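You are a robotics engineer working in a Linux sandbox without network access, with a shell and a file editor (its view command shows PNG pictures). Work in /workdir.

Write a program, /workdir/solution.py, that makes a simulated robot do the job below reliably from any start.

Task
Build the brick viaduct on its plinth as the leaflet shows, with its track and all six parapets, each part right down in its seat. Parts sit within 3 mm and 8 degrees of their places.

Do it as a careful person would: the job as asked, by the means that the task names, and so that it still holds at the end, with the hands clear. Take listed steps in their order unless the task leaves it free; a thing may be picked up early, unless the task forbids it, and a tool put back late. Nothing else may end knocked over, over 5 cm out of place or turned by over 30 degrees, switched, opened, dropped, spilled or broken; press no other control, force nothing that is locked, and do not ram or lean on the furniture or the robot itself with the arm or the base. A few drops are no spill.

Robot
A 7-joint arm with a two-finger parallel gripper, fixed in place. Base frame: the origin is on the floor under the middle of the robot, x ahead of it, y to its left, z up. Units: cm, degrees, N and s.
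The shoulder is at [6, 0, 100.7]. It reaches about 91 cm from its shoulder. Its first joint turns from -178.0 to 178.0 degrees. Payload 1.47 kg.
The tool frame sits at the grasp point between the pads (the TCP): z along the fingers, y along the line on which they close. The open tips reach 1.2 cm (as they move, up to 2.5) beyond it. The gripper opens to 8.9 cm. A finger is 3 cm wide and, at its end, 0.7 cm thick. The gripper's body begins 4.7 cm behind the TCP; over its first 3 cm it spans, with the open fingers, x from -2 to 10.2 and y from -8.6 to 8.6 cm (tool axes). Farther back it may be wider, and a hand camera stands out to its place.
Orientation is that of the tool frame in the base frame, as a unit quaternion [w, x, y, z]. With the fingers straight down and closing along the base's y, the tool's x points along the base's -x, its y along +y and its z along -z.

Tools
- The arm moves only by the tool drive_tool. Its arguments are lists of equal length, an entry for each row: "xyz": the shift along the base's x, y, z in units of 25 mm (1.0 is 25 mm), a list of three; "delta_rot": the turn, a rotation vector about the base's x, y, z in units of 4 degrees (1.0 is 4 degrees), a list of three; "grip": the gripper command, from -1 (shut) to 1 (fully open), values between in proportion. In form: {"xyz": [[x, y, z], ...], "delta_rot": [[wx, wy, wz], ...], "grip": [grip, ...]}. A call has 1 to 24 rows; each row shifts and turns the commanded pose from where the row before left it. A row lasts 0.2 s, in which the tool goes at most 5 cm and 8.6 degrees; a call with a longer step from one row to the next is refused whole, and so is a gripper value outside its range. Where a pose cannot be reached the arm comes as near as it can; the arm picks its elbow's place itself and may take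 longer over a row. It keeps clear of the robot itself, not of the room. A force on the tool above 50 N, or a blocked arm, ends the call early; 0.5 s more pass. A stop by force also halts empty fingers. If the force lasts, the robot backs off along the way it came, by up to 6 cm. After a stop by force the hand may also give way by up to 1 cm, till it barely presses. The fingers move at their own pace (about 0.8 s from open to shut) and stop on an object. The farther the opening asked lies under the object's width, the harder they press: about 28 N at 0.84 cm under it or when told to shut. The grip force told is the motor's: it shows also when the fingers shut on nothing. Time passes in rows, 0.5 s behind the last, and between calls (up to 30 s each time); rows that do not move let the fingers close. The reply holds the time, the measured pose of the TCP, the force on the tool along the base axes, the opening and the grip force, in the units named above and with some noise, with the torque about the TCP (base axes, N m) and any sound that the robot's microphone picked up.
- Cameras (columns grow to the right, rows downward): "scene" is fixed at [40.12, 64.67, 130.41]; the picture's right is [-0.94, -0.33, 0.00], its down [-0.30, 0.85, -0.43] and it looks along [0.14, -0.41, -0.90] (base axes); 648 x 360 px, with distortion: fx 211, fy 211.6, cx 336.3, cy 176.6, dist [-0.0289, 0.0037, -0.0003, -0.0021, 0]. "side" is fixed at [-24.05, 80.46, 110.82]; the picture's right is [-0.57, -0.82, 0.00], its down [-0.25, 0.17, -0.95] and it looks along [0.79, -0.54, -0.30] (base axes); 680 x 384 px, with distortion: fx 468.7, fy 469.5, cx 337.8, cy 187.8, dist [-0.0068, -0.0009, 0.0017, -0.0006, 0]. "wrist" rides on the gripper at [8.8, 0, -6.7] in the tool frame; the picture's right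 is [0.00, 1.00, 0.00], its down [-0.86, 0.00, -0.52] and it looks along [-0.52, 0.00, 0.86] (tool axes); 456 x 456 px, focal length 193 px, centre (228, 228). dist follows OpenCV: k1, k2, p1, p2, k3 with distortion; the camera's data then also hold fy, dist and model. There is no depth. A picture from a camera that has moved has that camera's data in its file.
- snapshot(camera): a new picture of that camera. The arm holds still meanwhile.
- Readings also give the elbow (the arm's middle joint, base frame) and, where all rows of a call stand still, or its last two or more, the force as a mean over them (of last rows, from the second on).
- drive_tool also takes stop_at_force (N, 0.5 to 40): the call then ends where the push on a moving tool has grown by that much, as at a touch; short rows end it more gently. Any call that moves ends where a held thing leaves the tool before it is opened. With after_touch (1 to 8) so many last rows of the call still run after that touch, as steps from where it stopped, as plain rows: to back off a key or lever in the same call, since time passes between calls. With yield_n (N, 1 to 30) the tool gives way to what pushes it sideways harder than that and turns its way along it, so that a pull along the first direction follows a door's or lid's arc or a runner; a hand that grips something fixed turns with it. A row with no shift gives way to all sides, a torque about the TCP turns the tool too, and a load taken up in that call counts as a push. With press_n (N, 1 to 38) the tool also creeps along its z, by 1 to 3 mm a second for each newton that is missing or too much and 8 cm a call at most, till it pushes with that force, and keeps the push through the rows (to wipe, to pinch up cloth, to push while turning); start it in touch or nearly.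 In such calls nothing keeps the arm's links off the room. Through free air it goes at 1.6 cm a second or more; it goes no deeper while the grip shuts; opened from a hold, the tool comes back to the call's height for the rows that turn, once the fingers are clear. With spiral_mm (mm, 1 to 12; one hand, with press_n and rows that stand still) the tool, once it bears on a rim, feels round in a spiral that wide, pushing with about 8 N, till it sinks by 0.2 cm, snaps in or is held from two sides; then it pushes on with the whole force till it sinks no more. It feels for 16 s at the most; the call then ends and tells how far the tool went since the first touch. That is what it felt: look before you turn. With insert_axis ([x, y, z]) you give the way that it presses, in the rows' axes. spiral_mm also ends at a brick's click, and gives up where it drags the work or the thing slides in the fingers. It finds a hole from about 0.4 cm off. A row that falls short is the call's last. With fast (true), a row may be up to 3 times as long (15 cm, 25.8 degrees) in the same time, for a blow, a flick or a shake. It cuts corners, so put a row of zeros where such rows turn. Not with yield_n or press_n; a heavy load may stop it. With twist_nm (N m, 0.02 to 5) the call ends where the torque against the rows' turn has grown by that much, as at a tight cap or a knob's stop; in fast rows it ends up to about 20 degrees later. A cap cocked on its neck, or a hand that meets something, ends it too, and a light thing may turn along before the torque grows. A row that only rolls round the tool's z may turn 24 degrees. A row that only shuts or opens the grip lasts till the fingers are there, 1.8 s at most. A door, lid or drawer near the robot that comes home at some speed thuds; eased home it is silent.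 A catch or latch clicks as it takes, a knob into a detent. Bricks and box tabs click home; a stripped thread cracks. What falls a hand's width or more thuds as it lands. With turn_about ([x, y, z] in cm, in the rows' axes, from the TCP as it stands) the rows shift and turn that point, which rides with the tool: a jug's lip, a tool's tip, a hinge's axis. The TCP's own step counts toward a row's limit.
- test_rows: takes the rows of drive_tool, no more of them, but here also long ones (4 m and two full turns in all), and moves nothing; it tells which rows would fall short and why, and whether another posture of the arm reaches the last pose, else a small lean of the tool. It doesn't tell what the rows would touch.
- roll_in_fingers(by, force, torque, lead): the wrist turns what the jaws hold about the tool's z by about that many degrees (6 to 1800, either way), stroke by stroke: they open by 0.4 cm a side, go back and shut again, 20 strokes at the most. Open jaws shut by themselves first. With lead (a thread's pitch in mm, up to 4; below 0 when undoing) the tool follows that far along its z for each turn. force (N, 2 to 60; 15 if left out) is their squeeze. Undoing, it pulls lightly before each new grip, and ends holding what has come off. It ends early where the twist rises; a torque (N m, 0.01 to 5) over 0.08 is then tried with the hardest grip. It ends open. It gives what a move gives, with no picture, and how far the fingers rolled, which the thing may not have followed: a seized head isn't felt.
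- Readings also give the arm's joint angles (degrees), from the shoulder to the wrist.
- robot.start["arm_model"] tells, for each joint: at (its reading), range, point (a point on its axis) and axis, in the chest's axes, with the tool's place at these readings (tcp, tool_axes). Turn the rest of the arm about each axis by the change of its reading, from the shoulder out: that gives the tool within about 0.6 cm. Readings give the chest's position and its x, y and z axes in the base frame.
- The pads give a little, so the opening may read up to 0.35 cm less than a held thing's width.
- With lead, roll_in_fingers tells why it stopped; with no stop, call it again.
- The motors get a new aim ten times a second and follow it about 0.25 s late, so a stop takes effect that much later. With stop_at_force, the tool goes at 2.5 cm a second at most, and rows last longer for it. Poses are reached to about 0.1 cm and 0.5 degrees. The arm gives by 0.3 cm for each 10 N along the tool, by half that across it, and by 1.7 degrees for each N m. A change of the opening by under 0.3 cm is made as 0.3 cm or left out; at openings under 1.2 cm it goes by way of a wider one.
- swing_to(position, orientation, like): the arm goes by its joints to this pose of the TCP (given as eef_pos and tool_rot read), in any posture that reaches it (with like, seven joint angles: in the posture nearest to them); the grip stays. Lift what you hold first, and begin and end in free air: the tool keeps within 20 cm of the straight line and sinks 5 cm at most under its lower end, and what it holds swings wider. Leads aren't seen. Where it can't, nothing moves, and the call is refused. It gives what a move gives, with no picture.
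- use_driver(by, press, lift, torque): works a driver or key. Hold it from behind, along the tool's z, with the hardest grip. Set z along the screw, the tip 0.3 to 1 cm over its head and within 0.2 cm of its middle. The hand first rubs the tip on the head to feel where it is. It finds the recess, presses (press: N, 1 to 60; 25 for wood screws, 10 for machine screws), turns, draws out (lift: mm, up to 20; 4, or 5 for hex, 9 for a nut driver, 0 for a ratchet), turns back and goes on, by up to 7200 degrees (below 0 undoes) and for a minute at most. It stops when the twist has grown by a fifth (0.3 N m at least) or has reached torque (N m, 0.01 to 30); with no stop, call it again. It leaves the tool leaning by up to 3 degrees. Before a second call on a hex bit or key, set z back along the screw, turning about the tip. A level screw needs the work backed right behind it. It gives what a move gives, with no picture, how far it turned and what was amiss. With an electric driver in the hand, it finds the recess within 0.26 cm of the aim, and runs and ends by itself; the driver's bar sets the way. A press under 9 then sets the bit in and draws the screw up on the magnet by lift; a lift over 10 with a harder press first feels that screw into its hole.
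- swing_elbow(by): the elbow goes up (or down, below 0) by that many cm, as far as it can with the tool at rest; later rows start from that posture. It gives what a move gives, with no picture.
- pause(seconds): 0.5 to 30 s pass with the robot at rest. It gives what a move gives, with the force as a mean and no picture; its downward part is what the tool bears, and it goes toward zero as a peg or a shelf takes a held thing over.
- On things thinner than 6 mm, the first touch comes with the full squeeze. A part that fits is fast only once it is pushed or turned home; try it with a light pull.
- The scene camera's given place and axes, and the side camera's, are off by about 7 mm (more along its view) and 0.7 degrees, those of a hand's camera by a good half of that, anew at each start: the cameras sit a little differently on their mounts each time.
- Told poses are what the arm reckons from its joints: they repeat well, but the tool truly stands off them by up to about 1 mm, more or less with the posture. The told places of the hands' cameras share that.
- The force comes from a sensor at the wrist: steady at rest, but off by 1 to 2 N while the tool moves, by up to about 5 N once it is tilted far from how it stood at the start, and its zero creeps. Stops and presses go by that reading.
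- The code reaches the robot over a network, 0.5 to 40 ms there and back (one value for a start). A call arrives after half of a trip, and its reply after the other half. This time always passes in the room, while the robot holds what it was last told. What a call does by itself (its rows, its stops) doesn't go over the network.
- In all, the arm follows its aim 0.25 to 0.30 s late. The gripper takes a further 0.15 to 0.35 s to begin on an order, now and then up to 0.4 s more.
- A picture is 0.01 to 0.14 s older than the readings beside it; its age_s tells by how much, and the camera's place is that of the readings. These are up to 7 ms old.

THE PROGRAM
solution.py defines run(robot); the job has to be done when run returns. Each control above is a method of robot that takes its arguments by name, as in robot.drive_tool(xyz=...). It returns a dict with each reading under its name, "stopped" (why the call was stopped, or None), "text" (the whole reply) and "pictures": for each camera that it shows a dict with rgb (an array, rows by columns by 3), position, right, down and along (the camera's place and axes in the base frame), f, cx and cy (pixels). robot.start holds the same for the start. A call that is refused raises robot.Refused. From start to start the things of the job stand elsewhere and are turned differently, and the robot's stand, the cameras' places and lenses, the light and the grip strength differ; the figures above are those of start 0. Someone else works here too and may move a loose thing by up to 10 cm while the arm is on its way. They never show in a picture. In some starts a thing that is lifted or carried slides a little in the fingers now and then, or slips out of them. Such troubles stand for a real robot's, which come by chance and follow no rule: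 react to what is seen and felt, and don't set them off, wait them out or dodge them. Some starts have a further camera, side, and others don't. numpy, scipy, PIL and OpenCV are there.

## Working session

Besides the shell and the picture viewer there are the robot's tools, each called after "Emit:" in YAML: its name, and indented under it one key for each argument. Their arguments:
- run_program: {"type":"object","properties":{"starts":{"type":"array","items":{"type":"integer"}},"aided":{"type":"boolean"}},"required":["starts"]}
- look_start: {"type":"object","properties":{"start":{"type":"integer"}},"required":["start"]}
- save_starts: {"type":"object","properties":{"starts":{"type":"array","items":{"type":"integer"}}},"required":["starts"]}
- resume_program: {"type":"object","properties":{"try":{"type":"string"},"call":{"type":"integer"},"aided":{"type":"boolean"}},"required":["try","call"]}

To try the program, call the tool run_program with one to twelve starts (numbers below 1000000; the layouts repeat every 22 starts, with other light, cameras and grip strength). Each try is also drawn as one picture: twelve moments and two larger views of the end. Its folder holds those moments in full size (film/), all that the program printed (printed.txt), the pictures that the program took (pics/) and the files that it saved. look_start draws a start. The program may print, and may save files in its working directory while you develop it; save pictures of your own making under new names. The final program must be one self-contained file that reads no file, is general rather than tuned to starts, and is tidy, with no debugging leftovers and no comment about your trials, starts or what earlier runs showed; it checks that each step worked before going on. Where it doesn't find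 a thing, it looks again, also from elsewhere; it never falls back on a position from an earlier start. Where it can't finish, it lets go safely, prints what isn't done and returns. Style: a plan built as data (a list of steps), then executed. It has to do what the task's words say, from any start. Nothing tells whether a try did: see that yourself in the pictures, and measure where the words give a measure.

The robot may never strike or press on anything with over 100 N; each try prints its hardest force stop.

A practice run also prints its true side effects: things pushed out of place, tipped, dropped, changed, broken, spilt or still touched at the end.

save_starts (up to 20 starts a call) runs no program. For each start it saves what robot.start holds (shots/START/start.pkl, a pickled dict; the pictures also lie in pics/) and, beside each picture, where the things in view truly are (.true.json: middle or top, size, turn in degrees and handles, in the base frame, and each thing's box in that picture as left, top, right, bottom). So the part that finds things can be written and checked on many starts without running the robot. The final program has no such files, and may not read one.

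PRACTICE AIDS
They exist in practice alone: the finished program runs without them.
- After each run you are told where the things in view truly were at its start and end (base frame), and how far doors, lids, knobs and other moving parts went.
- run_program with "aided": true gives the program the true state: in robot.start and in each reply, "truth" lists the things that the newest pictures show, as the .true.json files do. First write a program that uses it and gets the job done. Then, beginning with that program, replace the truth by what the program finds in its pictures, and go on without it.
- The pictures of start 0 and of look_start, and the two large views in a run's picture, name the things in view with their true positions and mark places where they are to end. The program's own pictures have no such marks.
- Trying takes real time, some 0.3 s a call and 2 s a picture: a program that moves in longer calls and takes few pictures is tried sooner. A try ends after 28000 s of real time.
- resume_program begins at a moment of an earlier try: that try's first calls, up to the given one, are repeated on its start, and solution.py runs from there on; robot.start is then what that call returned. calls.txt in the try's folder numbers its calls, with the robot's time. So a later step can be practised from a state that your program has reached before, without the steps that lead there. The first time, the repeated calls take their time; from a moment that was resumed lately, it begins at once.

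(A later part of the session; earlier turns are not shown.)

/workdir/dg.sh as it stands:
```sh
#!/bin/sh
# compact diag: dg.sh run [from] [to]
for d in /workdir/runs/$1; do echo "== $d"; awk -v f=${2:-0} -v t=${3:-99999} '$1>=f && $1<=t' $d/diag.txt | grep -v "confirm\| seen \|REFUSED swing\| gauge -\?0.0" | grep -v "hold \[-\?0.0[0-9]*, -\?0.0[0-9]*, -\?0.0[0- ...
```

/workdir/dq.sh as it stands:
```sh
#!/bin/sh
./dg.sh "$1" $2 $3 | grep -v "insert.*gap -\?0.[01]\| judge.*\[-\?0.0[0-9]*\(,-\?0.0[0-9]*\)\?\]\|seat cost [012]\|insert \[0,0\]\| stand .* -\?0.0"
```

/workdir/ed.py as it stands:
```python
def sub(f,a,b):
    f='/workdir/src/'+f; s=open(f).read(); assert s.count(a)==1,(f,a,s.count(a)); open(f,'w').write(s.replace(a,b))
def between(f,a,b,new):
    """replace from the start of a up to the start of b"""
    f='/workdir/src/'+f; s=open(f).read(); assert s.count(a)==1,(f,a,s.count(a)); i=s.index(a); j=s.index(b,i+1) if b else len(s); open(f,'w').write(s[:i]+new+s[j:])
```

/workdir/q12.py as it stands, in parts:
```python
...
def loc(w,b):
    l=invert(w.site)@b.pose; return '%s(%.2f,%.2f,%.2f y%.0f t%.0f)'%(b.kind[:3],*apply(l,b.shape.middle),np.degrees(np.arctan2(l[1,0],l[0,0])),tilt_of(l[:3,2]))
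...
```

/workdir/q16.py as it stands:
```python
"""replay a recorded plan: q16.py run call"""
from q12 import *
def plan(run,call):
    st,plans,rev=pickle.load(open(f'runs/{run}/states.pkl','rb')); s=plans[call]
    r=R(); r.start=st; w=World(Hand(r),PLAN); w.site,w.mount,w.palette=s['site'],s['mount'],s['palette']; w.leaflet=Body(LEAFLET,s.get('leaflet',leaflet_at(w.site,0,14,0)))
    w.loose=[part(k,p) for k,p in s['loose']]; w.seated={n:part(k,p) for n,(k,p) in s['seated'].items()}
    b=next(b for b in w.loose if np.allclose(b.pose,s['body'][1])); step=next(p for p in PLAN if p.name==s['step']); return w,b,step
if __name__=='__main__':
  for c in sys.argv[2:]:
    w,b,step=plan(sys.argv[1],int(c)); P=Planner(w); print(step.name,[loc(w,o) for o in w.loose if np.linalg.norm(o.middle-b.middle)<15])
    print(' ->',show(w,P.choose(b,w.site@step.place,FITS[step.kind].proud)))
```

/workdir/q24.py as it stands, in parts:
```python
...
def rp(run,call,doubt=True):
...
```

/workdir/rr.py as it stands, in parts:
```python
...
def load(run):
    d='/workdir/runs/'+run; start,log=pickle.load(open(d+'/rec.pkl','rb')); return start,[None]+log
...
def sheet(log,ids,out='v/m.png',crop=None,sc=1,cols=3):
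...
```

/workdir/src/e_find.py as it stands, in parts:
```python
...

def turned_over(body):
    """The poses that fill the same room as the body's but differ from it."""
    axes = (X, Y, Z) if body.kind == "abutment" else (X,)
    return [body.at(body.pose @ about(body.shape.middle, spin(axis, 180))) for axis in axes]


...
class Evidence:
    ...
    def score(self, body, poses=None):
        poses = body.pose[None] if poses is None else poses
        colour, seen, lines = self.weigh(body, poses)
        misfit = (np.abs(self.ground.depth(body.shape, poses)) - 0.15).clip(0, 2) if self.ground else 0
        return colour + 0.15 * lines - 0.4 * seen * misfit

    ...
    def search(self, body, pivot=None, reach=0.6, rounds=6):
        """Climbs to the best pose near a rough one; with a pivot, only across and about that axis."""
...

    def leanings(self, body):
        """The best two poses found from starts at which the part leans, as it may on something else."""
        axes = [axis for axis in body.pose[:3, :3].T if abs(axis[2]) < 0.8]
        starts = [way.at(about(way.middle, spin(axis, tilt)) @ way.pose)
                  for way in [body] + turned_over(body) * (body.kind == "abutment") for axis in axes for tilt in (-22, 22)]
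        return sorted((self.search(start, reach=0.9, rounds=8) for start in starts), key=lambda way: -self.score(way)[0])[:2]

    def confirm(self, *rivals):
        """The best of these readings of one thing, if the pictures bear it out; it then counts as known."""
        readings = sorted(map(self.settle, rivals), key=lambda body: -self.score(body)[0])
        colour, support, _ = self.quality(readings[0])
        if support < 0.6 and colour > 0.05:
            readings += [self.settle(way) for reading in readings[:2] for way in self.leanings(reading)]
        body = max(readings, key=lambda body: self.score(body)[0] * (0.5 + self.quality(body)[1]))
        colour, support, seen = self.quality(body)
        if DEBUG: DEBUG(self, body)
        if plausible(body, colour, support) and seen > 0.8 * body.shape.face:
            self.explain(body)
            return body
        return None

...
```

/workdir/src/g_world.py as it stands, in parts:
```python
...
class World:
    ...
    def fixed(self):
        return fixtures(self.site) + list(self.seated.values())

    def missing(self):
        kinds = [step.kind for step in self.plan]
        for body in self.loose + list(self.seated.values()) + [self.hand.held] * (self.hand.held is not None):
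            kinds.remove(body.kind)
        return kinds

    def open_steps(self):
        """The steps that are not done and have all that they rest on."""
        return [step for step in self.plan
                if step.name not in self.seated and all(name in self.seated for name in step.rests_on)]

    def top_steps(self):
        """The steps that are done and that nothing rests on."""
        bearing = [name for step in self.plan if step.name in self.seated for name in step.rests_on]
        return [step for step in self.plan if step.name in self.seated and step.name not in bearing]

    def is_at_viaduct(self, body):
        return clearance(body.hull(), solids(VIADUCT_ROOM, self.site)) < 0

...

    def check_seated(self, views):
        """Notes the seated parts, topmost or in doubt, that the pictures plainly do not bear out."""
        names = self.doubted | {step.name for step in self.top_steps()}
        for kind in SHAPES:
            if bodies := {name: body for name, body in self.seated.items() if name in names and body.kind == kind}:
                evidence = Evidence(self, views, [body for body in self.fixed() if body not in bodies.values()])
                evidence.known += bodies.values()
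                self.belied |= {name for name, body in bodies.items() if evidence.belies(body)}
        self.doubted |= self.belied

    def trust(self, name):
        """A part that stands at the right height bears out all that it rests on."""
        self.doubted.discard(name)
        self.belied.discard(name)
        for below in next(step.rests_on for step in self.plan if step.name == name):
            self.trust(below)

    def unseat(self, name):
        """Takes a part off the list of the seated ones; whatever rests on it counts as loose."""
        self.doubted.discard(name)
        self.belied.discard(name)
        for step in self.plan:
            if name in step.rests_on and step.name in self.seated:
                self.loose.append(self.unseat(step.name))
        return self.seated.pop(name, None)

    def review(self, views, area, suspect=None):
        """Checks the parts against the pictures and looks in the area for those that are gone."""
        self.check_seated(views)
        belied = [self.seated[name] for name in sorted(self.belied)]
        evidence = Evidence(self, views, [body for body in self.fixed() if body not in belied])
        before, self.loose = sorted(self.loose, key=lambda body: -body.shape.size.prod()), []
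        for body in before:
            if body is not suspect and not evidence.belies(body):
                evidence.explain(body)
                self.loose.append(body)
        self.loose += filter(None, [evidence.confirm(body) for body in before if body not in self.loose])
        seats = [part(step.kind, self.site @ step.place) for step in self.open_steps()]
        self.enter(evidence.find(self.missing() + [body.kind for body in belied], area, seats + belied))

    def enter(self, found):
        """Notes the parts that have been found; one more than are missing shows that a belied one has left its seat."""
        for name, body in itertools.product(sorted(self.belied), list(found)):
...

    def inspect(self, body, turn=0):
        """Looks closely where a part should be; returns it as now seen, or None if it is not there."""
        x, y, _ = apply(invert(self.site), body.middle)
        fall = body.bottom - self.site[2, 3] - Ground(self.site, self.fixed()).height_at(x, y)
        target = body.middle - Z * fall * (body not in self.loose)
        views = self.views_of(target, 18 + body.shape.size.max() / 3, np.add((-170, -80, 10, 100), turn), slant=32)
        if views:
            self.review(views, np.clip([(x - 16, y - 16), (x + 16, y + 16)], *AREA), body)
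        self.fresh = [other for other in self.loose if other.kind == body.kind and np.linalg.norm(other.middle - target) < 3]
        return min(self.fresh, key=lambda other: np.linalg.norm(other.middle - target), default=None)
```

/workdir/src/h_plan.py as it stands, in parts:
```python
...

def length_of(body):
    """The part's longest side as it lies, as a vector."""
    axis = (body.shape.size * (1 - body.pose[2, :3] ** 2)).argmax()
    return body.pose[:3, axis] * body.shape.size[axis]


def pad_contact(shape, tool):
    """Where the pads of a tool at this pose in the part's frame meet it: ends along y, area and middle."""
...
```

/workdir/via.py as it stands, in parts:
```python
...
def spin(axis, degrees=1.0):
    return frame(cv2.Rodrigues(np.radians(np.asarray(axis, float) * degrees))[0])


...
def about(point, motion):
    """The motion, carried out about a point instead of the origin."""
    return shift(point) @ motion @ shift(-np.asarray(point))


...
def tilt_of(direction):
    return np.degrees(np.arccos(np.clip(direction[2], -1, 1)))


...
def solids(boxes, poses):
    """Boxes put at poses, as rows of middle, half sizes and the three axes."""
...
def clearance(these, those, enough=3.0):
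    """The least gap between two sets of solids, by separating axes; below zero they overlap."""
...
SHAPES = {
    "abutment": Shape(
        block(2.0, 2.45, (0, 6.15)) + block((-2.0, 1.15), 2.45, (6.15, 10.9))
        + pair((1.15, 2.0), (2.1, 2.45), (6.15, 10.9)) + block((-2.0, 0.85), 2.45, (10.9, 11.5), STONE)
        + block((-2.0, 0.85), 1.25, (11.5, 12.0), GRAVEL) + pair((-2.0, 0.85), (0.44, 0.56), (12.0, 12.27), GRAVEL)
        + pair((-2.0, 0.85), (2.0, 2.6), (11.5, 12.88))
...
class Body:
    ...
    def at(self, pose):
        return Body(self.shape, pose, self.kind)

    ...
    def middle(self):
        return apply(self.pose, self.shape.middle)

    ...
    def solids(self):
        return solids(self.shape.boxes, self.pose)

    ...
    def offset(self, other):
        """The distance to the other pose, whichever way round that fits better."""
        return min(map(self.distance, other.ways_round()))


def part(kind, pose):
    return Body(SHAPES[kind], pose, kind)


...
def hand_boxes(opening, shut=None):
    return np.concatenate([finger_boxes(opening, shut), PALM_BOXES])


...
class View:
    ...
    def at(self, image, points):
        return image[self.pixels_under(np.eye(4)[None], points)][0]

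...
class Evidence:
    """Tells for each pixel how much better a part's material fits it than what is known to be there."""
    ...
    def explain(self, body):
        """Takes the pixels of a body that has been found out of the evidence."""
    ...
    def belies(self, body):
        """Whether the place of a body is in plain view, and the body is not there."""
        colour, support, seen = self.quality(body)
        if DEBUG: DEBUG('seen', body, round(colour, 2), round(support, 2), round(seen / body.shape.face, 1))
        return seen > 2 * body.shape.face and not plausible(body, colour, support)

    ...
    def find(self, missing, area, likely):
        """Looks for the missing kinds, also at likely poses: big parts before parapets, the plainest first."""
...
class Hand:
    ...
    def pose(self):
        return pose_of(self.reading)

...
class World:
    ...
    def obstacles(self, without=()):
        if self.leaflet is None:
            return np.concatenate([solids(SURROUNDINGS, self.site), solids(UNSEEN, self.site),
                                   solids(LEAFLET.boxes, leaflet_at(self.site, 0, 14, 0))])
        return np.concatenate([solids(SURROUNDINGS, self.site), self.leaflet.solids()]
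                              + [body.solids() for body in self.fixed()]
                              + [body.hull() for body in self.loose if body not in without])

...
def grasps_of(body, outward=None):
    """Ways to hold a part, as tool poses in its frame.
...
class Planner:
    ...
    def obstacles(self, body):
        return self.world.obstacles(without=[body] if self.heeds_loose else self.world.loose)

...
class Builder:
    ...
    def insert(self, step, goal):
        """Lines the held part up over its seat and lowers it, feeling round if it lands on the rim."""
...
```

```bash
cd /workdir; ./dq.sh 029_start18 | head -50;  ./dq.sh 029_start110 | head -70
```

```text
== /workdir/runs/029_start18
 132 234 DROP over seat right pier [0.3 0.1 2.8 0.1]
 132 234 !! the pier has left the fingers
 142 251 MISSING ['pier']
 201 355 P pie(-0.8,0.01,5.79 y-0 t60) pie(-27.00,-9.50,5.45 y-30 t0) cost 2.7 w4.9 o6.7 t14>46 sq1
 218 382 hold [1.23,0.01,1.3] [0.1,0.6,-0.3] [0.81,0.61,0.87,1.01,1.1,0.88] e[-0.06,0.12,0.06] t1
 343 564 DROP over seat middle arch [-1.1 0.3 1.1 -3.6]
 343 564 !! the arch has left the fingers
 357 588 MISSING ['arch']
 387 633 MISSING ['arch']
 404 662 MISSING ['arch']
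 425 703 hold [0.07,-0.02,0.33] [0.0,-0.4,-0.1] [0.81,0.63,0.9,0.81,0.77] e[-0.03,0.03,0.0] t0
 435 713 insert [0,1] gap 0.77 seat [-0.0,-0.02]
 457 743 MISSING ['arch']
 462 758 judge arc(0.0,0.03,9.95 y0 t0) 0 [-inf] 
 484 791 rub 0.11
 488 800 judge arc(-0.0,0.03,9.95 y-0 t0) 0 [0.1] e[-0.1,0.01,-0.13] t1
 492 806 judge arc(9.0,0.01,9.95 y-0 t0) 0 [-inf] 
 492 806 !! no arch is in sight
 525 842 MISSING ['arch']
 542 871 MISSING ['arch']
 548 888 judge arc(9.0,0.01,9.95 y-0 t0) 0 [-inf] 
 548 888 !! no arch is in sight
 580 935 MISSING ['arch']
 599 963 MISSING ['arch']
 606 979 judge arc(9.0,0.01,9.95 y-0 t0) 0 [-inf] 
 606 979 !! no arch is in sight
 639 1023 MISSING ['arch']
 656 1046 MISSING ['arch']
 662 1062 judge arc(9.0,0.01,9.95 y-0 t0) 0 [-inf] 
 662 1062 !! no arch is in sight
 693 1102 MISSING ['arch']
 709 1129 MISSING ['arch']
 732 1166 judge dec(-0.1,0.06,12.55 y0 t0) 0 [0.1] e[-0.06,-0.02,-0.13] t0
 769 1218 DROP over seat left track [ 0.4 -0.2 2.5 0.4]
 769 1218 !! the track has left the fingers
 779 1233 MISSING ['arch']
 809 1272 MISSING ['arch']
 826 1296 MISSING ['arch']
 837 1314 judge tra(-6.5,0.00,13.28 y0 t0) 0 [0.04,0.11] e[-0.13,-0.08,-0.11] t1
 837 1314 !! the left track is not right in its seat
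 848 1332 MISSING ['arch']
 876 1372 MISSING ['arch']
 893 1394 MISSING ['arch']
 933 1454 DROP over seat far left parapet [0.1 0.1 0.6 0.9]
 933 1454 !! the parapet has left the fingers
 944 1466 MISSING ['arch']
 974 1506 MISSING ['arch']
 991 1537 MISSING ['arch']
1012 1572 DROP over seat far middle parapet [ 0.4 -0. 1.8 0.9]
== /workdir/runs/029_start110
 128 233 DROP over seat right pier [-0.4 -0.1 2.3 -1.1]
 128 233 !! the pier has left the fingers
 149 274 P pie(7.8,-0.01,5.45 y0 t53) pie(-33.00,5.50,5.45 y60 t0) cost 2.8 w4.9 o6.7 t7>46 sq1
 165 299 hold [0.05,-0.01,0.19] [0.0,-4.0,-0.0] [0.74,0.53,0.76,0.84,0.71,0.81] e[0.02,-0.08,0.05] t4
 212 368 hold [-0.02,0.0,0.59] [-0.0,-0.2,0.0] [0.84,0.47,0.66,0.99,0.86] e[-0.07,-0.02,-0.13] t0
 220 377 insert [0,1] gap 0.67 seat [-0.01,0.0]
 225 381 insert [0,2] gap 0.61 seat [-0.02,0.01]
 230 385 insert [0,3] gap 0.99 seat [-0.02,0.0]
 232 386 hold [0.05,0.01,0.68] [0.0,1.5,0.0] [0.78,0.38,0.57,0.81,0.7] e[-0.15,-0.03,0.31] t0
 234 389 insert [0,4] gap 1.16 seat [0.01,-0.0]
 240 394 insert [0,5] gap 0.32 seat [0.02,0.01]
 261 424 DROP over seat left arch [-0.2 -0.2 0.9 0.8]
 261 424 !! the arch has left the fingers
 316 513 P arc(-7.9,0.09,8.51 y-0 t40) arc(-33.00,5.50,2.40 y-60 t0) cost 1.5 w4.0 o5.8 t20>20 sq1
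 378 608 insert [0,1] gap 0.78 seat [-0.02,-0.0]
 396 631 sight [-0.0,-0.02,-0.01] 0.36 e[-0.05,-0.1,0.84] t0
 396 631 !! the abutment is not where it was
 450 716 P arc(30.8,4.10,2.40 y6 t0) seat cost 3.0 w4.0 o5.8 t32>32 sq1
 485 771 P arc(43.3,-1.75,1.84 y58 t9) arc(-33.00,5.50,2.40 y60 t0) cost 3.3 w4.0 o5.8 t35>44 sq1
 531 850 hold [-0.02,-0.01,0.25] [-0.0,-1.4,-0.0] [0.74,0.87,0.74,0.72,0.81] e[0.01,0.0,0.12] t0
 555 887 DROP over seat middle deck [0.5 0.4 3. 2. ]
 555 887 !! the deck has left the fingers
 609 965 P arc(-0.0,0.06,9.95 y-0 t0) None
 609 965 !! the arch can be neither grasped nor pushed
 618 988 MISSING ['arch']
 646 1023 MISSING ['arch']
 662 1048 MISSING ['arch']
 662 1048 P arc(-9.0,0.11,9.95 y-0 t0) arc(-33.00,3.00,2.40 y120 t0) cost 0.9 w4.0 o5.8 t0>0 sq1
 691 1095 MISSING ['arch']
 698 1105 judge pie(-4.4,0.03,6.85 y1 t0) 0 [-inf] e[0.05,-0.01,0.04] t0
 698 1105 !! the left pier is not right in its seat
 709 1122 MISSING ['arch']
 737 1156 MISSING ['arch']
 753 1173 MISSING ['pier','arch']
 761 1205 MISSING ['pier','arch']
 761 1205 P dec(0.3,0.03,12.81 y-2 t1) dec(-33.00,-12.00,0.60 y120 t0) cost 2.1 w5.6 o7.4 t1>0 sq1
 770 1224 hold [-0.16,0.01,-0.06] [0.2,3.7,-0.1] [0.9,0.86,0.87,0.96,0.76] e[0.01,-0.1,-0.09] t4
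 789 1254 MISSING ['pier','arch']
 796 1266 rub 0.12
 800 1275 P arc(8.9,0.05,9.95 y0 t0) arc(-24.00,3.00,2.40 y120 t0) cost 1.3 w4.0 o5.8 t0>0 sq1
 837 1328 MISSING ['pier','arch']
 848 1347 judge arc(-8.9,0.03,9.95 y0 t0) 0 [-inf] 
 919 1457 hold [-0.03,-0.0,0.65] [0.1,0.5,-0.2] [0.71,1.04,1.0,0.81,0.78] e[0.0,0.03,-0.03] t0
 940 1490 STOP the held thing left the tool; the commanded pose is now the measured one
 940 1490 !! the deck has left the fingers
1006 1594 hold [-0.07,0.01,0.39] [0.0,-1.8,-0.1] [0.91,0.88,0.94,0.98,0.74] e[-0.01,-0.01,-0.06] t2
1038 1647 P dec(-44.9,-13.04,-0.27 y85 t14) dec(-36.00,-12.00,0.94 y70 t14) cost 13.3 w7.0 o8.8 t45>45 sq0
1045 1658 !! the fingers missed the deck
1057 1677 P dec(-44.9,-13.21,-0.25 y98 t13) seat cost 4.7 w5.6 o6.3 t15>10 sq1
1095 1734 DROP over seat left track [ 0.8 0.3 1.2 -3.5]
1095 1734 !! the track has left the fingers
1111 1757 !! the fingers missed the track
1131 1790 !! the left track is not right in its seat
1150 1821 !! the fingers missed the track
1170 1850 !! the left track is not right in its seat
1189 1882 !! the fingers missed the track
1209 1914 !! the left track is not right in its seat
1228 1946 !! the fingers missed the track
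1249 1974 !! the left track is not right in its seat
1268 2000 !! the fingers missed the track
1288 2032 !! the left track is not right in its seat
1307 2060 !! the fingers missed the track
1328 2094 !! the left track is not right in its seat
1345 2122 gauge 0.1
1347 2124 !! the fingers missed the track
1367 2157 !! the left track is not right in its seat
1386 2185 !! the fingers missed the track
```

```bash
cd /workdir; ./dq.sh 029_start21 ;  ./dq.sh 029_start119
```

```text
== /workdir/runs/029_start21
 51 119 STOP stopped in row 6: the held thing left the tool; the commanded pose is now the measured one
 51 119 !! the abutment has left the fingers
 52 120 STOP stopped in row 2: the held thing left the tool; the commanded pose is now the measured one
 93 188 P abu(-47.6,3.82,1.68 y177 t93) abu(-36.00,-2.00,2.34 y-63 t93) cost 11.3 w4.9 o6.7 t7>7 sq1
 121 230 P abu(-36.0,-1.95,2.00 y144 t90) abu(-36.00,-2.00,6.45 y-30 t0) cost 3.8 w4.9 o6.7 t44>46 sq1
 190 335 DROP over seat left pier [-0. -0.1 1. 0. ]
 190 335 !! the pier has left the fingers
 279 469 DROP over seat middle arch [ 0. 0. 0.6 -0.4]
 279 469 !! the arch has left the fingers
 352 582 hold [0.02,0.01,0.3] [0.1,2.2,0.0] [0.86,0.9,1.02,0.8,0.8] e[-0.02,-0.01,-0.02] t2
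 396 646 STOP stopped in row 6: the held thing left the tool; the commanded pose is now the measured one
 396 646 !! the deck has left the fingers
 406 662 P dec(-18.9,-14.07,0.61 y82 t0) seat cost 3.3 w5.6 o7.4 t0>0 sq1
 430 697 P tra(-8.5,-15.49,1.08 y-0 t0) seat cost 3.2 w2.5 o4.3 t0>0 sq1
 444 718 DROP over seat left track [0.9 0.6 2. 1.2]
 444 718 !! the track has left the fingers
 486 775 P tra(8.4,-15.49,1.08 y0 t0) seat cost 3.3 w2.5 o4.3 t0>0 sq1
 500 794 DROP over seat right track [-0.7 0.3 1.8 -2. ]
 500 794 !! the track has left the fingers
 585 911 DROP over seat far middle parapet [-0.1 0.1 1.7 0.8]
 585 911 !! the parapet has left the fingers
 668 1031 DROP over seat near left parapet [ 0.1 -0. 2.6 0.1]
 668 1031 !! the parapet has left the fingers
 761 1166 P par(44.9,-1.29,-0.26 y55 t97) par(-33.00,-9.50,4.39 y-30 t90) cost 8.0 w1.7 o2.9 t25>58 sq1
 782 1211 !! the hand fell short
 783 1212 !! the hand fell short
 876 1350 P par(-36.0,-12.04,4.39 y14 t90) seat cost 6.5 w0.6 o2.4 t58>32 sq1
 890 1376 DROP over seat near right parapet [ 0. -0.5 2.2 1.4]
 890 1376 !! the parapet has left the fingers
 980 1517 P par(9.6,-6.38,0.29 y-4 t90) drag [3.2,-3.2] t38
 990 1539 !! there is no free way
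1082 1669 P par(12.3,-8.82,0.29 y-3 t90) par(-33.00,-9.50,4.39 y-120 t90) cost 9.1 w1.7 o3.5 t32>58 sq1
1127 1744 hold [0.11,-0.01,0.02] [0.0,-0.2,0.1] [0.79,0.7,0.76,0.79,0.69] 
1135 1753 insert [0,1] gap 0.63 seat [0.06,0.12]
1169 1796 !! the viaduct is built
== /workdir/runs/029_start119
 106 218 DROP over seat left pier [0.3 0.1 2.9 1.2]
 106 218 !! the pier has left the fingers
 131 258 P pie(-7.9,-0.01,5.34 y-180 t54) pie(15.00,-9.50,5.45 y90 t0) cost 2.6 w4.9 o6.7 t8>46 sq1
 240 431 DROP over seat left arch [-0.7 0.4 1.2 3.7]
 240 431 !! the arch has left the fingers
 264 468 P arc(-8.8,2.44,6.33 y95 t90) arc(-24.00,3.00,4.14 y-130 t90) cost 12.6 w4.0 o5.8 t10>10 sq1
 324 563 hold [-0.17,-0.0,0.95] [-0.1,0.0,-0.0] [0.7,0.65,0.74,0.97,0.86] e[-0.1,0.01,0.01] t0
 348 600 P arc(43.2,6.10,1.70 y41 t9) seat cost 3.7 w4.0 o5.8 t23>32 sq1
 384 650 P arc(-23.9,3.02,4.14 y68 t90) seat cost 4.8 w4.0 o5.8 t58>32 sq1
 424 716 DROP over seat middle deck [0.2 0. 1. 1. ]
 424 716 !! the deck has left the fingers
 508 850 hold [0.03,-0.01,0.49] [0.0,0.1,0.1] [0.86,1.02,0.75,0.62,0.82] e[-0.0,0.0,-0.08] t0
 559 926 DROP over seat left track [-0.6 0.4 2.7 -0.4]
 559 926 !! the track has left the fingers
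 569 938 P tra(-7.2,-1.60,13.94 y173 t164) tra(-33.00,-2.00,6.73 y-150 t90) cost 6.9 w2.5 o3.7 t23>70 sq1
 615 1023 P tra(-8.4,-15.50,1.08 y0 t0) seat cost 3.1 w2.5 o4.3 t0>0 sq1
 644 1064 P tra(-37.6,-4.64,0.38 y30 t0) seat cost 3.1 w2.5 o4.3 t0>0 sq1
 658 1087 DROP over seat right track [ 0.5 -0.2 1.9 3.2]
 658 1087 !! the track has left the fingers
 669 1099 P tra(7.2,0.01,13.86 y4 t9) seat cost 3.6 w2.5 o3.2 t9>0 sq1
 744 1210 DROP over seat far middle parapet [-0.1 -0.2 0.9 0.2]
 744 1210 !! the parapet has left the fingers
 819 1322 DROP over seat far right parapet [-0. 0.1 1.1 -0.1]
 819 1322 !! the parapet has left the fingers
 913 1466 P par(-0.0,8.38,0.29 y1 t90) drag [-28.5,0.0] t10
 946 1525 P par(-23.9,8.87,0.29 y0 t90) par(-33.00,-2.00,4.39 y-90 t90) cost 8.0 w1.7 o3.5 t20>70 sq1
 979 1582 P par(-33.0,-1.97,4.39 y53 t90) par(-36.00,-2.00,0.85 y-60 t0) cost 5.9 w0.6 o2.4 t70>20 sq1
 995 1610 hold [0.04,-0.03,0.16] [0.0,2.6,-0.1] [0.94,0.88,0.94,0.71,0.79] e[-0.02,-0.02,-0.11] t0
1020 1651 DROP over seat near middle parapet [-0.1 -0.2 1.2 0.7]
1020 1651 !! the parapet has left the fingers
1031 1665 P par(-0.0,-1.71,13.55 y0 t74) None
1031 1665 !! the parapet can be neither grasped nor pushed
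1040 1688 P par(-0.0,-1.70,13.58 y0 t74) par(-33.00,-2.00,0.48 y135 t74) cost 26.8 w3.2 o5.0 t7>7 sq0
1048 1708 !! the fingers missed the parapet
1059 1723 P par(0.0,-1.72,13.54 y-0 t74) None
1059 1723 !! the parapet can be neither grasped nor pushed
1068 1744 P par(0.0,-1.70,13.61 y-1 t74) par(-33.00,-2.00,0.48 y-46 t74) cost 28.0 w3.1 o4.9 t7>7 sq0
1076 1762 !! the fingers missed the parapet
1086 1778 P par(0.0,-2.05,13.57 y-18 t77) par(-33.00,-2.00,4.39 y60 t90) cost 11.1 w1.7 o3.5 t38>58 sq1
1165 1908 P par(-32.9,-1.94,4.39 y-123 t90) seat cost 6.4 w0.6 o2.4 t58>32 sq1
1194 1954 P par(45.2,-3.69,-0.35 y108 t0) par(-33.00,-2.00,0.85 y-90 t0) cost 4.0 w0.8 o2.0 t15>15 sq0
1204 1970 hold [-0.16,-0.04,0.08] [1.6,-2.7,-0.1] [0.95,0.6,0.88,0.85,1.1,1.09,0.91] e[0.01,0.22,-0.15] t15
1267 2068 !! the viaduct is built
```

```bash
cd /workdir; awk '$1>=343 && $1<=404' runs/029_start18/diag.txt | cut -c1-140 | grep -v " seen " | head -40; python - <<'E'
import rr
s,log=rr.load('029_start18'); rr.sheet(log,[346,349,352,355,357,392],sc=1)
E
```

```text
 343  564 DROP over seat middle arch [-1.1  0.3  1.1 -3.6]
 343  564 !! the arch has left the fingers
 357  588    confirm pie(5.39,0.01,7.44 y-0 t9) [0.49, 0.64, 137.27] e[0.07,-0.07,0.55] t9
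 357  588    confirm arc(-0.13,0.18,6.34 y-138 t90) [0.46, 0.42, 131.29] e[0.35,-0.47,0.05] t90
 357  588 MISSING ['arch']
 387  633    confirm arc(-0.06,1.00,6.34 y165 t90) [0.47, 0.42, 127.67] e[0.42,0.35,0.05] t90
 387  633    confirm arc(-27.71,-27.77,1.61 y40 t35) [0.17, 0.28, 184.22] 
 387  633 MISSING ['arch']
 404  662    confirm arc(-0.51,0.77,6.34 y133 t90) [0.56, 0.36, 208.3] e[-0.04,0.12,0.05] t90
 404  662    confirm arc(-16.39,-24.67,3.08 y-54 t70) [0.08, 0.34, 126.34] 
 404  662 MISSING ['arch']
```

View /workdir/v/m.png

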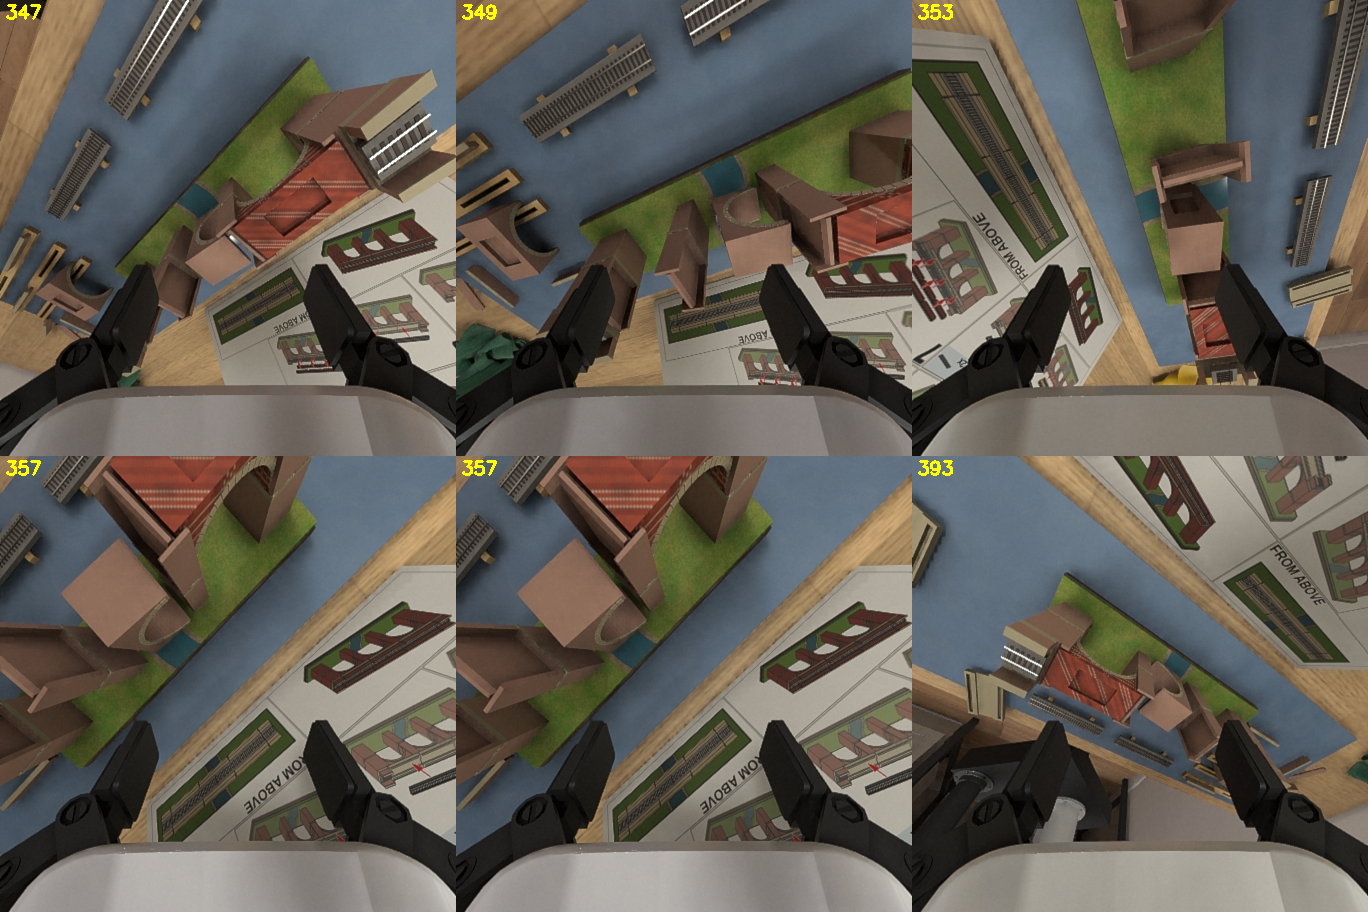

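```bash
cd /workdir; cat > /tmp/e8.py <<'E'
import sys; sys.path.insert(0,'/workdir')
from ed import *
between('e_find.py','    def leanings(self','    def confirm(self','''    def other_readings(self, body):
        """The best two poses found from starts at which the part leans or, if it is stout, is turned."""
        axes = [axis for axis in body.pose[:3, :3].T if abs(axis[2]) < 0.8]
        starts = [way.at(about(way.middle, spin(axis, tilt)) @ way.pose)
                  for way in [body] + turned_over(body) * (body.kind == "abutment") for axis in axes for tilt in (-22, 22)]
        if np.linalg.norm(length_of(body)) < 6:
            starts += [body.at(about(body.middle, spin(Z, yaw)) @ body.pose) for yaw in range(30, 360, 30)]
        return sorted((self.search(start, reach=0.9, rounds=8) for start in starts), key=lambda way: -self.score(way)[0])[:2]

''')
sub('e_find.py','self.leanings(reading)','self.other_readings(reading)')
a='''def length_of(body):
    """The part's longest side as it lies, as a vector."""
    axis = (body.shape.size * (1 - body.pose[2, :3] ** 2)).argmax()
    return body.pose[:3, axis] * body.shape.size[axis]


'''
sub('h_plan.py',a,'')
sub('e_find.py','def turned_over(body):',a+'def turned_over(body):')
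E
python /tmp/e8.py; sh mk.sh; python q24.py 029_start18 357 387 404 | cut -c1-300;  awk '$1>=555 && $1<=700' runs/029_start110/diag.txt | cut -c1-140 | grep -v " seen .* 0.0$" | head -90
```

```text
02918 357 4 belied ['right pier'] unseated {'right pier'} miss [] ['pie(5.39,0.02,7.36 y-0 t9)', 'arc(-0.47,0.63,6.33 y105 t90)'] 11s
02918 387 14 belied [] unseated  miss [] ['arc(-0.46,0.65,6.34 y159 t90)'] 12s
02918 404 8 belied [] unseated  miss [] ['arc(-0.46,0.64,6.34 y139 t90)'] 10s
 555  887 DROP over seat middle deck [0.5 0.4 3.  2. ]
 555  887 !! the deck has left the fingers
 565  902 seen abu(14.48,0.12,7.85 y-180 t0) 0.43 0.56 1.8
 565  902 seen abu(-14.49,0.05,7.85 y0 t0) 0.46 0.6 1.8
 565  902 seen pie(-4.55,0.02,6.85 y0 t0) -0.14 0.49 0.8
 565  902 seen pie(4.44,0.06,6.85 y-0 t0) -0.23 0.47 0.8
 565  902 seen arc(-9.06,0.11,9.95 y-0 t0) 0.45 0.81 3.1
 565  902 seen arc(-0.03,0.06,9.95 y-0 t0) -0.31 0.36 3.3
 565  902 seen arc(8.99,0.05,9.95 y0 t0) 0.37 0.76 3.3
 565  902 seen dec(-21.98,-13.99,0.61 y90 t0) 0.79 0.72 2.0
 565  902 seen dec(-44.92,-13.05,-0.28 y85 t14) -0.09 0.7 0.2
 565  902 seen tra(-8.46,-15.44,1.08 y-0 t0) 0.65 0.72 3.6
 565  902 seen tra(8.50,-15.46,1.08 y-0 t0) 0.71 0.65 3.7
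 565  902 seen par(27.88,-6.68,0.85 y174 t0) 0.18 0.77 0.7
 565  902 seen par(23.09,5.21,0.85 y72 t0) 0.11 0.77 1.4
 565  902 seen par(44.84,-12.78,-0.35 y95 t0) -0.11 0.62 1.7
 565  902 seen par(25.57,-12.98,1.15 y-0 t0) -0.17 0.86 0.5
 565  902 seen par(25.59,-16.98,1.15 y-0 t0) -0.06 0.74 0.2
 565  902 seen par(25.58,-8.98,1.15 y-0 t0) -0.04 0.77 0.8
 565  902    confirm dec(0.33,0.07,12.94 y-2 t4) [0.9, 0.75, 178.38] e[-0.04,-0.04,0.04] t4
 565  902    confirm arc(-0.21,0.81,10.89 y3 t11) [-0.09, 0.36, 5.2] e[-0.16,0.7,0.88] t0
 565  902    confirm arc(-0.07,-0.71,11.28 y-2 t5) [-0.06, 0.44, 4.35] e[-0.02,-0.82,1.28] t0
 593  944 seen abu(14.48,0.12,7.85 y-180 t0) 0.45 0.58 3.8
 593  944 seen abu(-14.49,0.05,7.85 y0 t0) 0.41 0.63 3.7
 593  944 seen pie(-4.55,0.02,6.85 y0 t0) 0.1 0.68 1.9
 593  944 seen pie(4.44,0.06,6.85 y-0 t0) 0.03 0.63 1.6
 593  944 seen arc(-9.06,0.11,9.95 y-0 t0) 0.49 0.78 1.9
 593  944 seen arc(-0.03,0.06,9.95 y-0 t0) -0.31 0.27 2.7
 593  944 seen arc(8.99,0.05,9.95 y0 t0) 0.34 0.75 2.5
 593  944 seen dec(-21.98,-13.99,0.61 y90 t0) 0.84 0.75 5.1
 593  944 seen dec(-44.92,-13.05,-0.28 y85 t14) 0.76 0.76 4.1
 593  944 seen dec(0.33,0.07,12.94 y-2 t4) 0.8 0.72 2.3
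 593  944 seen tra(-8.46,-15.44,1.08 y-0 t0) 0.69 0.6 4.1
 593  944 seen tra(8.50,-15.46,1.08 y-0 t0) 0.73 0.59 2.9
 593  944 seen par(27.88,-6.68,0.85 y174 t0) 0.39 0.78 3.4
 593  944 seen par(23.09,5.21,0.85 y72 t0) 0.33 0.78 4.0
 593  944 seen par(44.84,-12.78,-0.35 y95 t0) 0.28 0.79 3.7
 593  944 seen par(25.57,-12.98,1.15 y-0 t0) -0.0 0.87 3.0
 593  944 seen par(25.59,-16.98,1.15 y-0 t0) -0.02 0.88 2.9
 593  944 seen par(25.58,-8.98,1.15 y-0 t0) -0.02 0.81 3.2
 593  944    confirm arc(0.07,0.04,9.86 y1 t1) [-0.09, 0.73, 14.47] e[0.12,-0.07,-0.15] t0
 609  965 seen abu(14.48,0.12,7.85 y-180 t0) 0.33 0.57 3.2
 609  965 seen abu(-14.49,0.05,7.85 y0 t0) 0.38 0.59 3.2
 609  965 seen pie(-4.55,0.02,6.85 y0 t0) -0.04 0.58 1.8
 609  965 seen pie(4.44,0.06,6.85 y-0 t0) -0.04 0.59 2.1
 609  965 seen arc(-9.06,0.11,9.95 y-0 t0) 0.43 0.85 4.7
 609  965 seen arc(-0.03,0.06,9.95 y-0 t0) -0.31 0.35 4.9
 609  965 seen arc(8.99,0.05,9.95 y0 t0) 0.41 0.78 4.7
 609  965 seen dec(-21.98,-13.99,0.61 y90 t0) 0.81 0.73 3.5
 609  965 seen dec(0.33,0.07,12.94 y-2 t4) 0.86 0.7 5.0
 609  965 seen tra(-8.46,-15.44,1.08 y-0 t0) 0.73 0.66 4.5
 609  965 seen tra(8.50,-15.46,1.08 y-0 t0) 0.61 0.64 4.8
 609  965 seen par(27.88,-6.68,0.85 y174 t0) 0.42 0.69 2.0
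 609  965 seen par(23.09,5.21,0.85 y72 t0) 0.24 0.72 3.4
 609  965 seen par(44.84,-12.78,-0.35 y95 t0) -0.13 0.64 0.9
 609  965 seen par(25.57,-12.98,1.15 y-0 t0) -0.04 0.85 2.2
 609  965 seen par(25.59,-16.98,1.15 y-0 t0) -0.15 0.83 3.2
 609  965 seen par(25.58,-8.98,1.15 y-0 t0) 0.03 0.74 1.6
 609  965    confirm pie(4.48,0.10,7.65 y0 t0) [0.08, 0.71, 104.61] e[0.0,-0.01,0.84] t0
 609  965 PLAN right pier arc(-0.03,0.06,9.95 y-0 t0) None
 609  965 !! the arch can be neither grasped nor pushed
 618  988 seen abu(14.48,0.12,7.85 y-180 t0) 0.45 0.47 2.4
 618  988 seen abu(-14.49,0.05,7.85 y0 t0) 0.41 0.63 1.6
 618  988 seen pie(-4.55,0.02,6.85 y0 t0) -0.08 0.47 1.8
 618  988 seen arc(-9.06,0.11,9.95 y-0 t0) 0.49 0.85 2.4
 618  988 seen arc(8.99,0.05,9.95 y0 t0) 0.42 0.67 3.3
 618  988 seen pie(4.48,0.10,7.65 y0 t0) -0.06 0.48 1.4
 618  988 seen dec(-21.98,-13.99,0.61 y90 t0) 0.78 0.75 2.0
 618  988 seen dec(-44.92,-13.05,-0.28 y85 t14) 0.27 0.53 0.1
 618  988 seen dec(0.33,0.07,12.94 y-2 t4) 0.86 0.71 2.5
 618  988 seen tra(-8.46,-15.44,1.08 y-0 t0) 0.65 0.71 3.4
 618  988 seen tra(8.50,-15.46,1.08 y-0 t0) 0.72 0.6 3.4
 618  988 seen par(27.88,-6.68,0.85 y174 t0) 0.34 0.77 0.7
 618  988 seen par(23.09,5.21,0.85 y72 t0) 0.21 0.74 1.4
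 618  988 seen par(44.84,-12.78,-0.35 y95 t0) -0.04 0.65 0.9
 618  988 seen par(25.57,-12.98,1.15 y-0 t0) -0.15 0.85 1.2
 618  988 seen par(25.59,-16.98,1.15 y-0 t0) -0.13 0.85 1.3
 618  988 seen par(25.58,-8.98,1.15 y-0 t0) -0.02 0.89 0.6
 618  988    confirm arc(0.09,0.07,9.75 y-0 t3) [0.1, 0.77, 1.09] e[0.14,-0.03,-0.25] t0
 618  988 MISSING ['arch']
 646 1023 seen abu(14.48,0.12,7.85 y-180 t0) 0.5 0.49 4.2
 646 1023 seen abu(-14.49,0.05,7.85 y0 t0) 0.38 0.61 3.4
 646 1023 seen pie(-4.55,0.02,6.85 y0 t0) -0.03 0.49 2.8
 646 1023 seen arc(-9.06,0.11,9.95 y-0 t0) 0.25 0.74 2.4
 646 1023 seen arc(8.99,0.05,9.95 y0 t0) 0.58 0.72 3.2
 646 1023 seen pie(4.48,0.10,7.65 y0 t0) 0.21 0.53 1.8
 646 1023 seen dec(-21.98,-13.99,0.61 y90 t0) 0.83 0.78 5.1
 646 1023 seen dec(-44.92,-13.05,-0.28 y85 t14) 0.75 0.76 4.2
 646 1023 seen dec(0.33,0.07,12.94 y-2 t4) 0.82 0.7 2.1
 646 1023 seen tra(-8.46,-15.44,1.08 y-0 t0) 0.68 0.58 4.1
```

```bash
cd /workdir; cat > /tmp/e9.py <<'E'
import sys; sys.path.insert(0,'/workdir')
from ed import *
between('g_world.py','    def check_seated(self, views):','    def trust(self','''    def check_seated(self, views):
        """Notes, from the top down, the seated parts that the pictures plainly do not bear out."""
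        for kind in reversed(SHAPES):
            bodies = {step.name: self.seated[step.name] for step in self.top_steps(self.belied) if step.kind == kind}
            if bodies:
                evidence = Evidence(self, views, [body for body in self.fixed() + self.loose if body not in bodies.values()])
                evidence.known += bodies.values()
                self.belied |= {name for name, body in bodies.items() if evidence.belies(body)}
        self.doubted |= self.belied

    def trace_belied(self, views, area):
        """Looks for the belied parts; one that turns up out of its seat counts as loose."""
        belied = {step.name: self.seated[step.name] for step in reversed(self.plan) if step.name in self.belied}
        evidence = Evidence(self, views, [body for body in self.fixed() if body not in belied.values()])
        for body in self.loose:
            evidence.explain(body)
        found = evidence.find([body.kind for body in belied.values()], area, list(belied.values()))
        for name, seated in list(belied.items()):
            if same := [body for body in found if body.kind == seated.kind and body.offset(seated) < 0.5]:
                found.remove(same[0])
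                self.belied.remove(name)
        for name, seated in belied.items():
            if name in self.belied and (strays := [body for body in found if body.kind == seated.kind]):
                found.remove(strays[0])
                self.unseat(name)
                self.loose.append(strays[0])

''')
between('g_world.py','    def review(self','    def inspect(self','''    def review(self, views, area, suspect=None):
        """Checks the parts against the pictures and looks in the area for those that are gone."""
        evidence = Evidence(self, views, self.fixed())
        before, self.loose = sorted(self.loose, key=lambda body: -body.shape.size.prod()), []
        for body in before:
            if body is not suspect and not evidence.belies(body):
                evidence.explain(body)
                self.loose.append(body)
        self.loose += filter(None, [evidence.confirm(body) for body in before if body not in self.loose])
        seats = [part(step.kind, self.site @ step.place) for step in self.open_steps()]
        self.loose += evidence.find(self.missing(), area, seats)
        self.check_seated(views)
        if self.belied:
            self.trace_belied(views, area)

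''')
between('g_world.py','    def top_steps(self','    def is_at_viaduct','''    def top_steps(self, gone=()):
        """The steps that are done and that nothing rests on, but for parts that may be gone."""
        done = [step for step in self.plan if step.name in self.seated]
        bearing = [name for step in done if step.name not in gone for name in step.rests_on]
        return [step for step in done if step.name not in bearing]

''')
E
python /tmp/e9.py; sh mk.sh; (python q24.py 029_start110 565 593 609 | cut -c1-300;  python q24.py 029_start18 357  | cut -c1-300) > /tmp/o1 & (python q24.py 027_start110 635 1280; python q24.py 027_start21 773;  python q24.py 027_start119 705) | cut -c1-300; wait; cat /tmp/o1; ./dg.sh 029_start110 1095 1170; python rr.py 029_start110 1105-1112
```

```text
027110 635 4 belied [] unseated  miss [] ['tra(8.84,-0.67,13.91 y1 t3)'] 6s
027110 1280 14 belied ['left track'] unseated {'left track'} miss ['parapet'] ['tra(6.84,-0.08,13.30 y-1 t2)', 'par(8.97,1.70,13.59 y180 t97)', 'tra(-6.79,-0.08,13.27 y-0 t172)'] 39s
02721 773 4 belied ['left track'] unseated  miss [] ['tra(6.75,-0.01,13.34 y1 t0)'] 3s
027119 705 4 belied [] unseated  miss [] ['tra(6.77,0.09,13.43 y10 t6)'] 4s
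029110 565 4 belied [] unseated  miss [] ['dec(0.33,0.08,12.95 y-2 t4)'] 4s
029110 593 14 belied [] unseated  miss [] [] 1s
029110 609 8 belied [] unseated  miss [] [] 1s
02918 357 4 belied [] unseated  miss [] ['arc(-0.47,0.63,6.33 y101 t90)'] 14s
== /workdir/runs/029_start110
1095 1734 DROP over seat left track [ 0.8 0.3 1.2 -3.5]
1095 1734 !! the track has left the fingers
1105 1745 P tra(-6.0,0.68,13.52 y1 t6) seat cost 0.0 w2.5 o5.3 t0>6 sq1
1111 1757 !! the fingers missed the track
1131 1790 judge tra(-6.0,0.02,13.28 y0 t0) 0 [-0.0,0.01] e[-0.02,0.05,-0.03] t0
1131 1790 !! the left track is not right in its seat
1142 1809 P tra(-6.0,-0.06,13.34 y-0 t1) seat cost 0.0 w2.5 o4.3 t0>1 sq1
1150 1821 !! the fingers missed the track
1170 1850 judge tra(-6.0,0.04,13.28 y0 t0) 0 [0.0,-0.01] e[-0.03,0.01,-0.03] t0
1170 1850 !! the left track is not right in its seat
1105 snapshot
1106 drive d[0.0, 0.0, 0.0] n1 g5.34  t1750 [57.91, 38.52, 100.78] w 5.28 0.0 F [0.2, -0.4, 0.6]  
1107 swing  t1752 [55.17, 36.07, 94.94] w 5.28 0.1 F [0.3, -0.6, 0.7]  
1108 snapshot
1109 drive d[0.01, -0.0, 0.0] n1 g5.34  t1753 [55.18, 36.09, 94.93] w 5.28 0.1 F [0.1, -0.6, 0.8]  
1110 drive d[0.0, 0.0, -4.0] n11 g5.34 5 t1756 [55.19, 36.1, 90.96] w 5.28 0.1 F [0.2, -0.7, 0.6]  
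1111 drive d[0.0, 0.0, 0.0] n1 g1.20  t1757 [55.3, 36.21, 91.57] w 1.41 7.9 F [1.3, 0.5, 6.6]  
1112 drive d[0.0, 0.0, 0.0] n1 g2.61  t1759 [55.33, 36.25, 91.74] w 2.55 0.0 F [0.2, -0.8, 0.4]  
```

```bash
cd /workdir; cat > /tmp/t.py <<'E'
import sys; sys.path.insert(0,'/workdir')
from q16 import *
import q24
for run,c in (('029_start119',1031),('029_start119',1059)):
    w,b,step=plan(run,c); obs=w.obstacles(without=[b]); R_=[]
    print(loc(w,b),'own clearance',clearance(b.solids(),obs))
    for g in grasps_of(b):
        tool=b.pose@g.pose; R_.append((round(clearance(solids(hand_boxes(g.width+0.7,g.width),tool),obs,0.5),2),round(g.cost,1),round(g.width,1),round(tilt_of(-tool[:3,2]))))
    print(sorted(R_,reverse=True)[:14])
via.DEBUG=lambda what,*a: what=='seen' and a[0].kind in('deck','pier') and a[0].middle[2]>80 and print('   ',a[0].kind,a[1:])
q24.rp('027_start110',635); q24.rp('027_start119',705);  q24.rp('027_start21',773); q24.rp('029_start18',357)
E
python /tmp/t.py | cut -c1-330; python - <<'E'
import rr
s,log=rr.load('029_start119'); rr.sheet(log,[1025,1027,1029,1031,1043,1043],sc=2,crop=(115,90,345,320))
E
```

```text
par(-0.08,-1.71,13.55 y0 t74) own clearance -0.10401387180169086
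[(np.float64(-0.05), np.float64(5.3), np.float64(1.7), 25), (np.float64(-0.05), np.float64(5.3), np.float64(1.7), 25), (np.float64(-0.05), np.float64(4.8), np.float64(1.7), 18), (np.float64(-0.05), np.float64(4.8), np.float64(1.7), 18), (np.float64(-0.06), np.float64(6.0), np.float64(1.7), 46), (np.float64(-0.06), np.float64(5.7
par(0.08,-1.72,13.54 y-0 t74) own clearance -0.11687856126546237
[(np.float64(-0.07), np.float64(6.0), np.float64(1.7), 46), (np.float64(-0.07), np.float64(5.9), np.float64(1.7), 35), (np.float64(-0.07), np.float64(5.9), np.float64(1.7), 35), (np.float64(-0.07), np.float64(5.5), np.float64(1.7), 25), (np.float64(-0.07), np.float64(5.5), np.float64(1.7), 25), (np.float64(-0.07), np.float64(4.7
    deck (np.float64(-0.91), np.float64(0.34), np.float64(2.0))
027110 635 4 belied [] unseated  miss [] ['tra(8.84,-0.67,13.91 y1 t3)'] 3s
    deck (np.float64(-1.0), np.float64(0.4), np.float64(1.9))
027119 705 4 belied [] unseated  miss [] ['tra(6.76,0.11,13.47 y10 t6)'] 3s
    deck (np.float64(-0.88), np.float64(0.31), np.float64(2.0))
    deck (np.float64(-1.03), np.float64(0.29), np.float64(1.7))
    deck (np.float64(0.75), np.float64(0.68), np.float64(2.0))
02721 773 4 belied ['left track'] unseated  miss [] ['tra(6.75,-0.01,13.34 y1 t0)'] 3s
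    pier (np.float64(0.27), np.float64(0.3), np.float64(2.0))
02918 357 4 belied [] unseated  miss [] ['arc(-0.47,0.63,6.33 y101 t90)'] 7s
```

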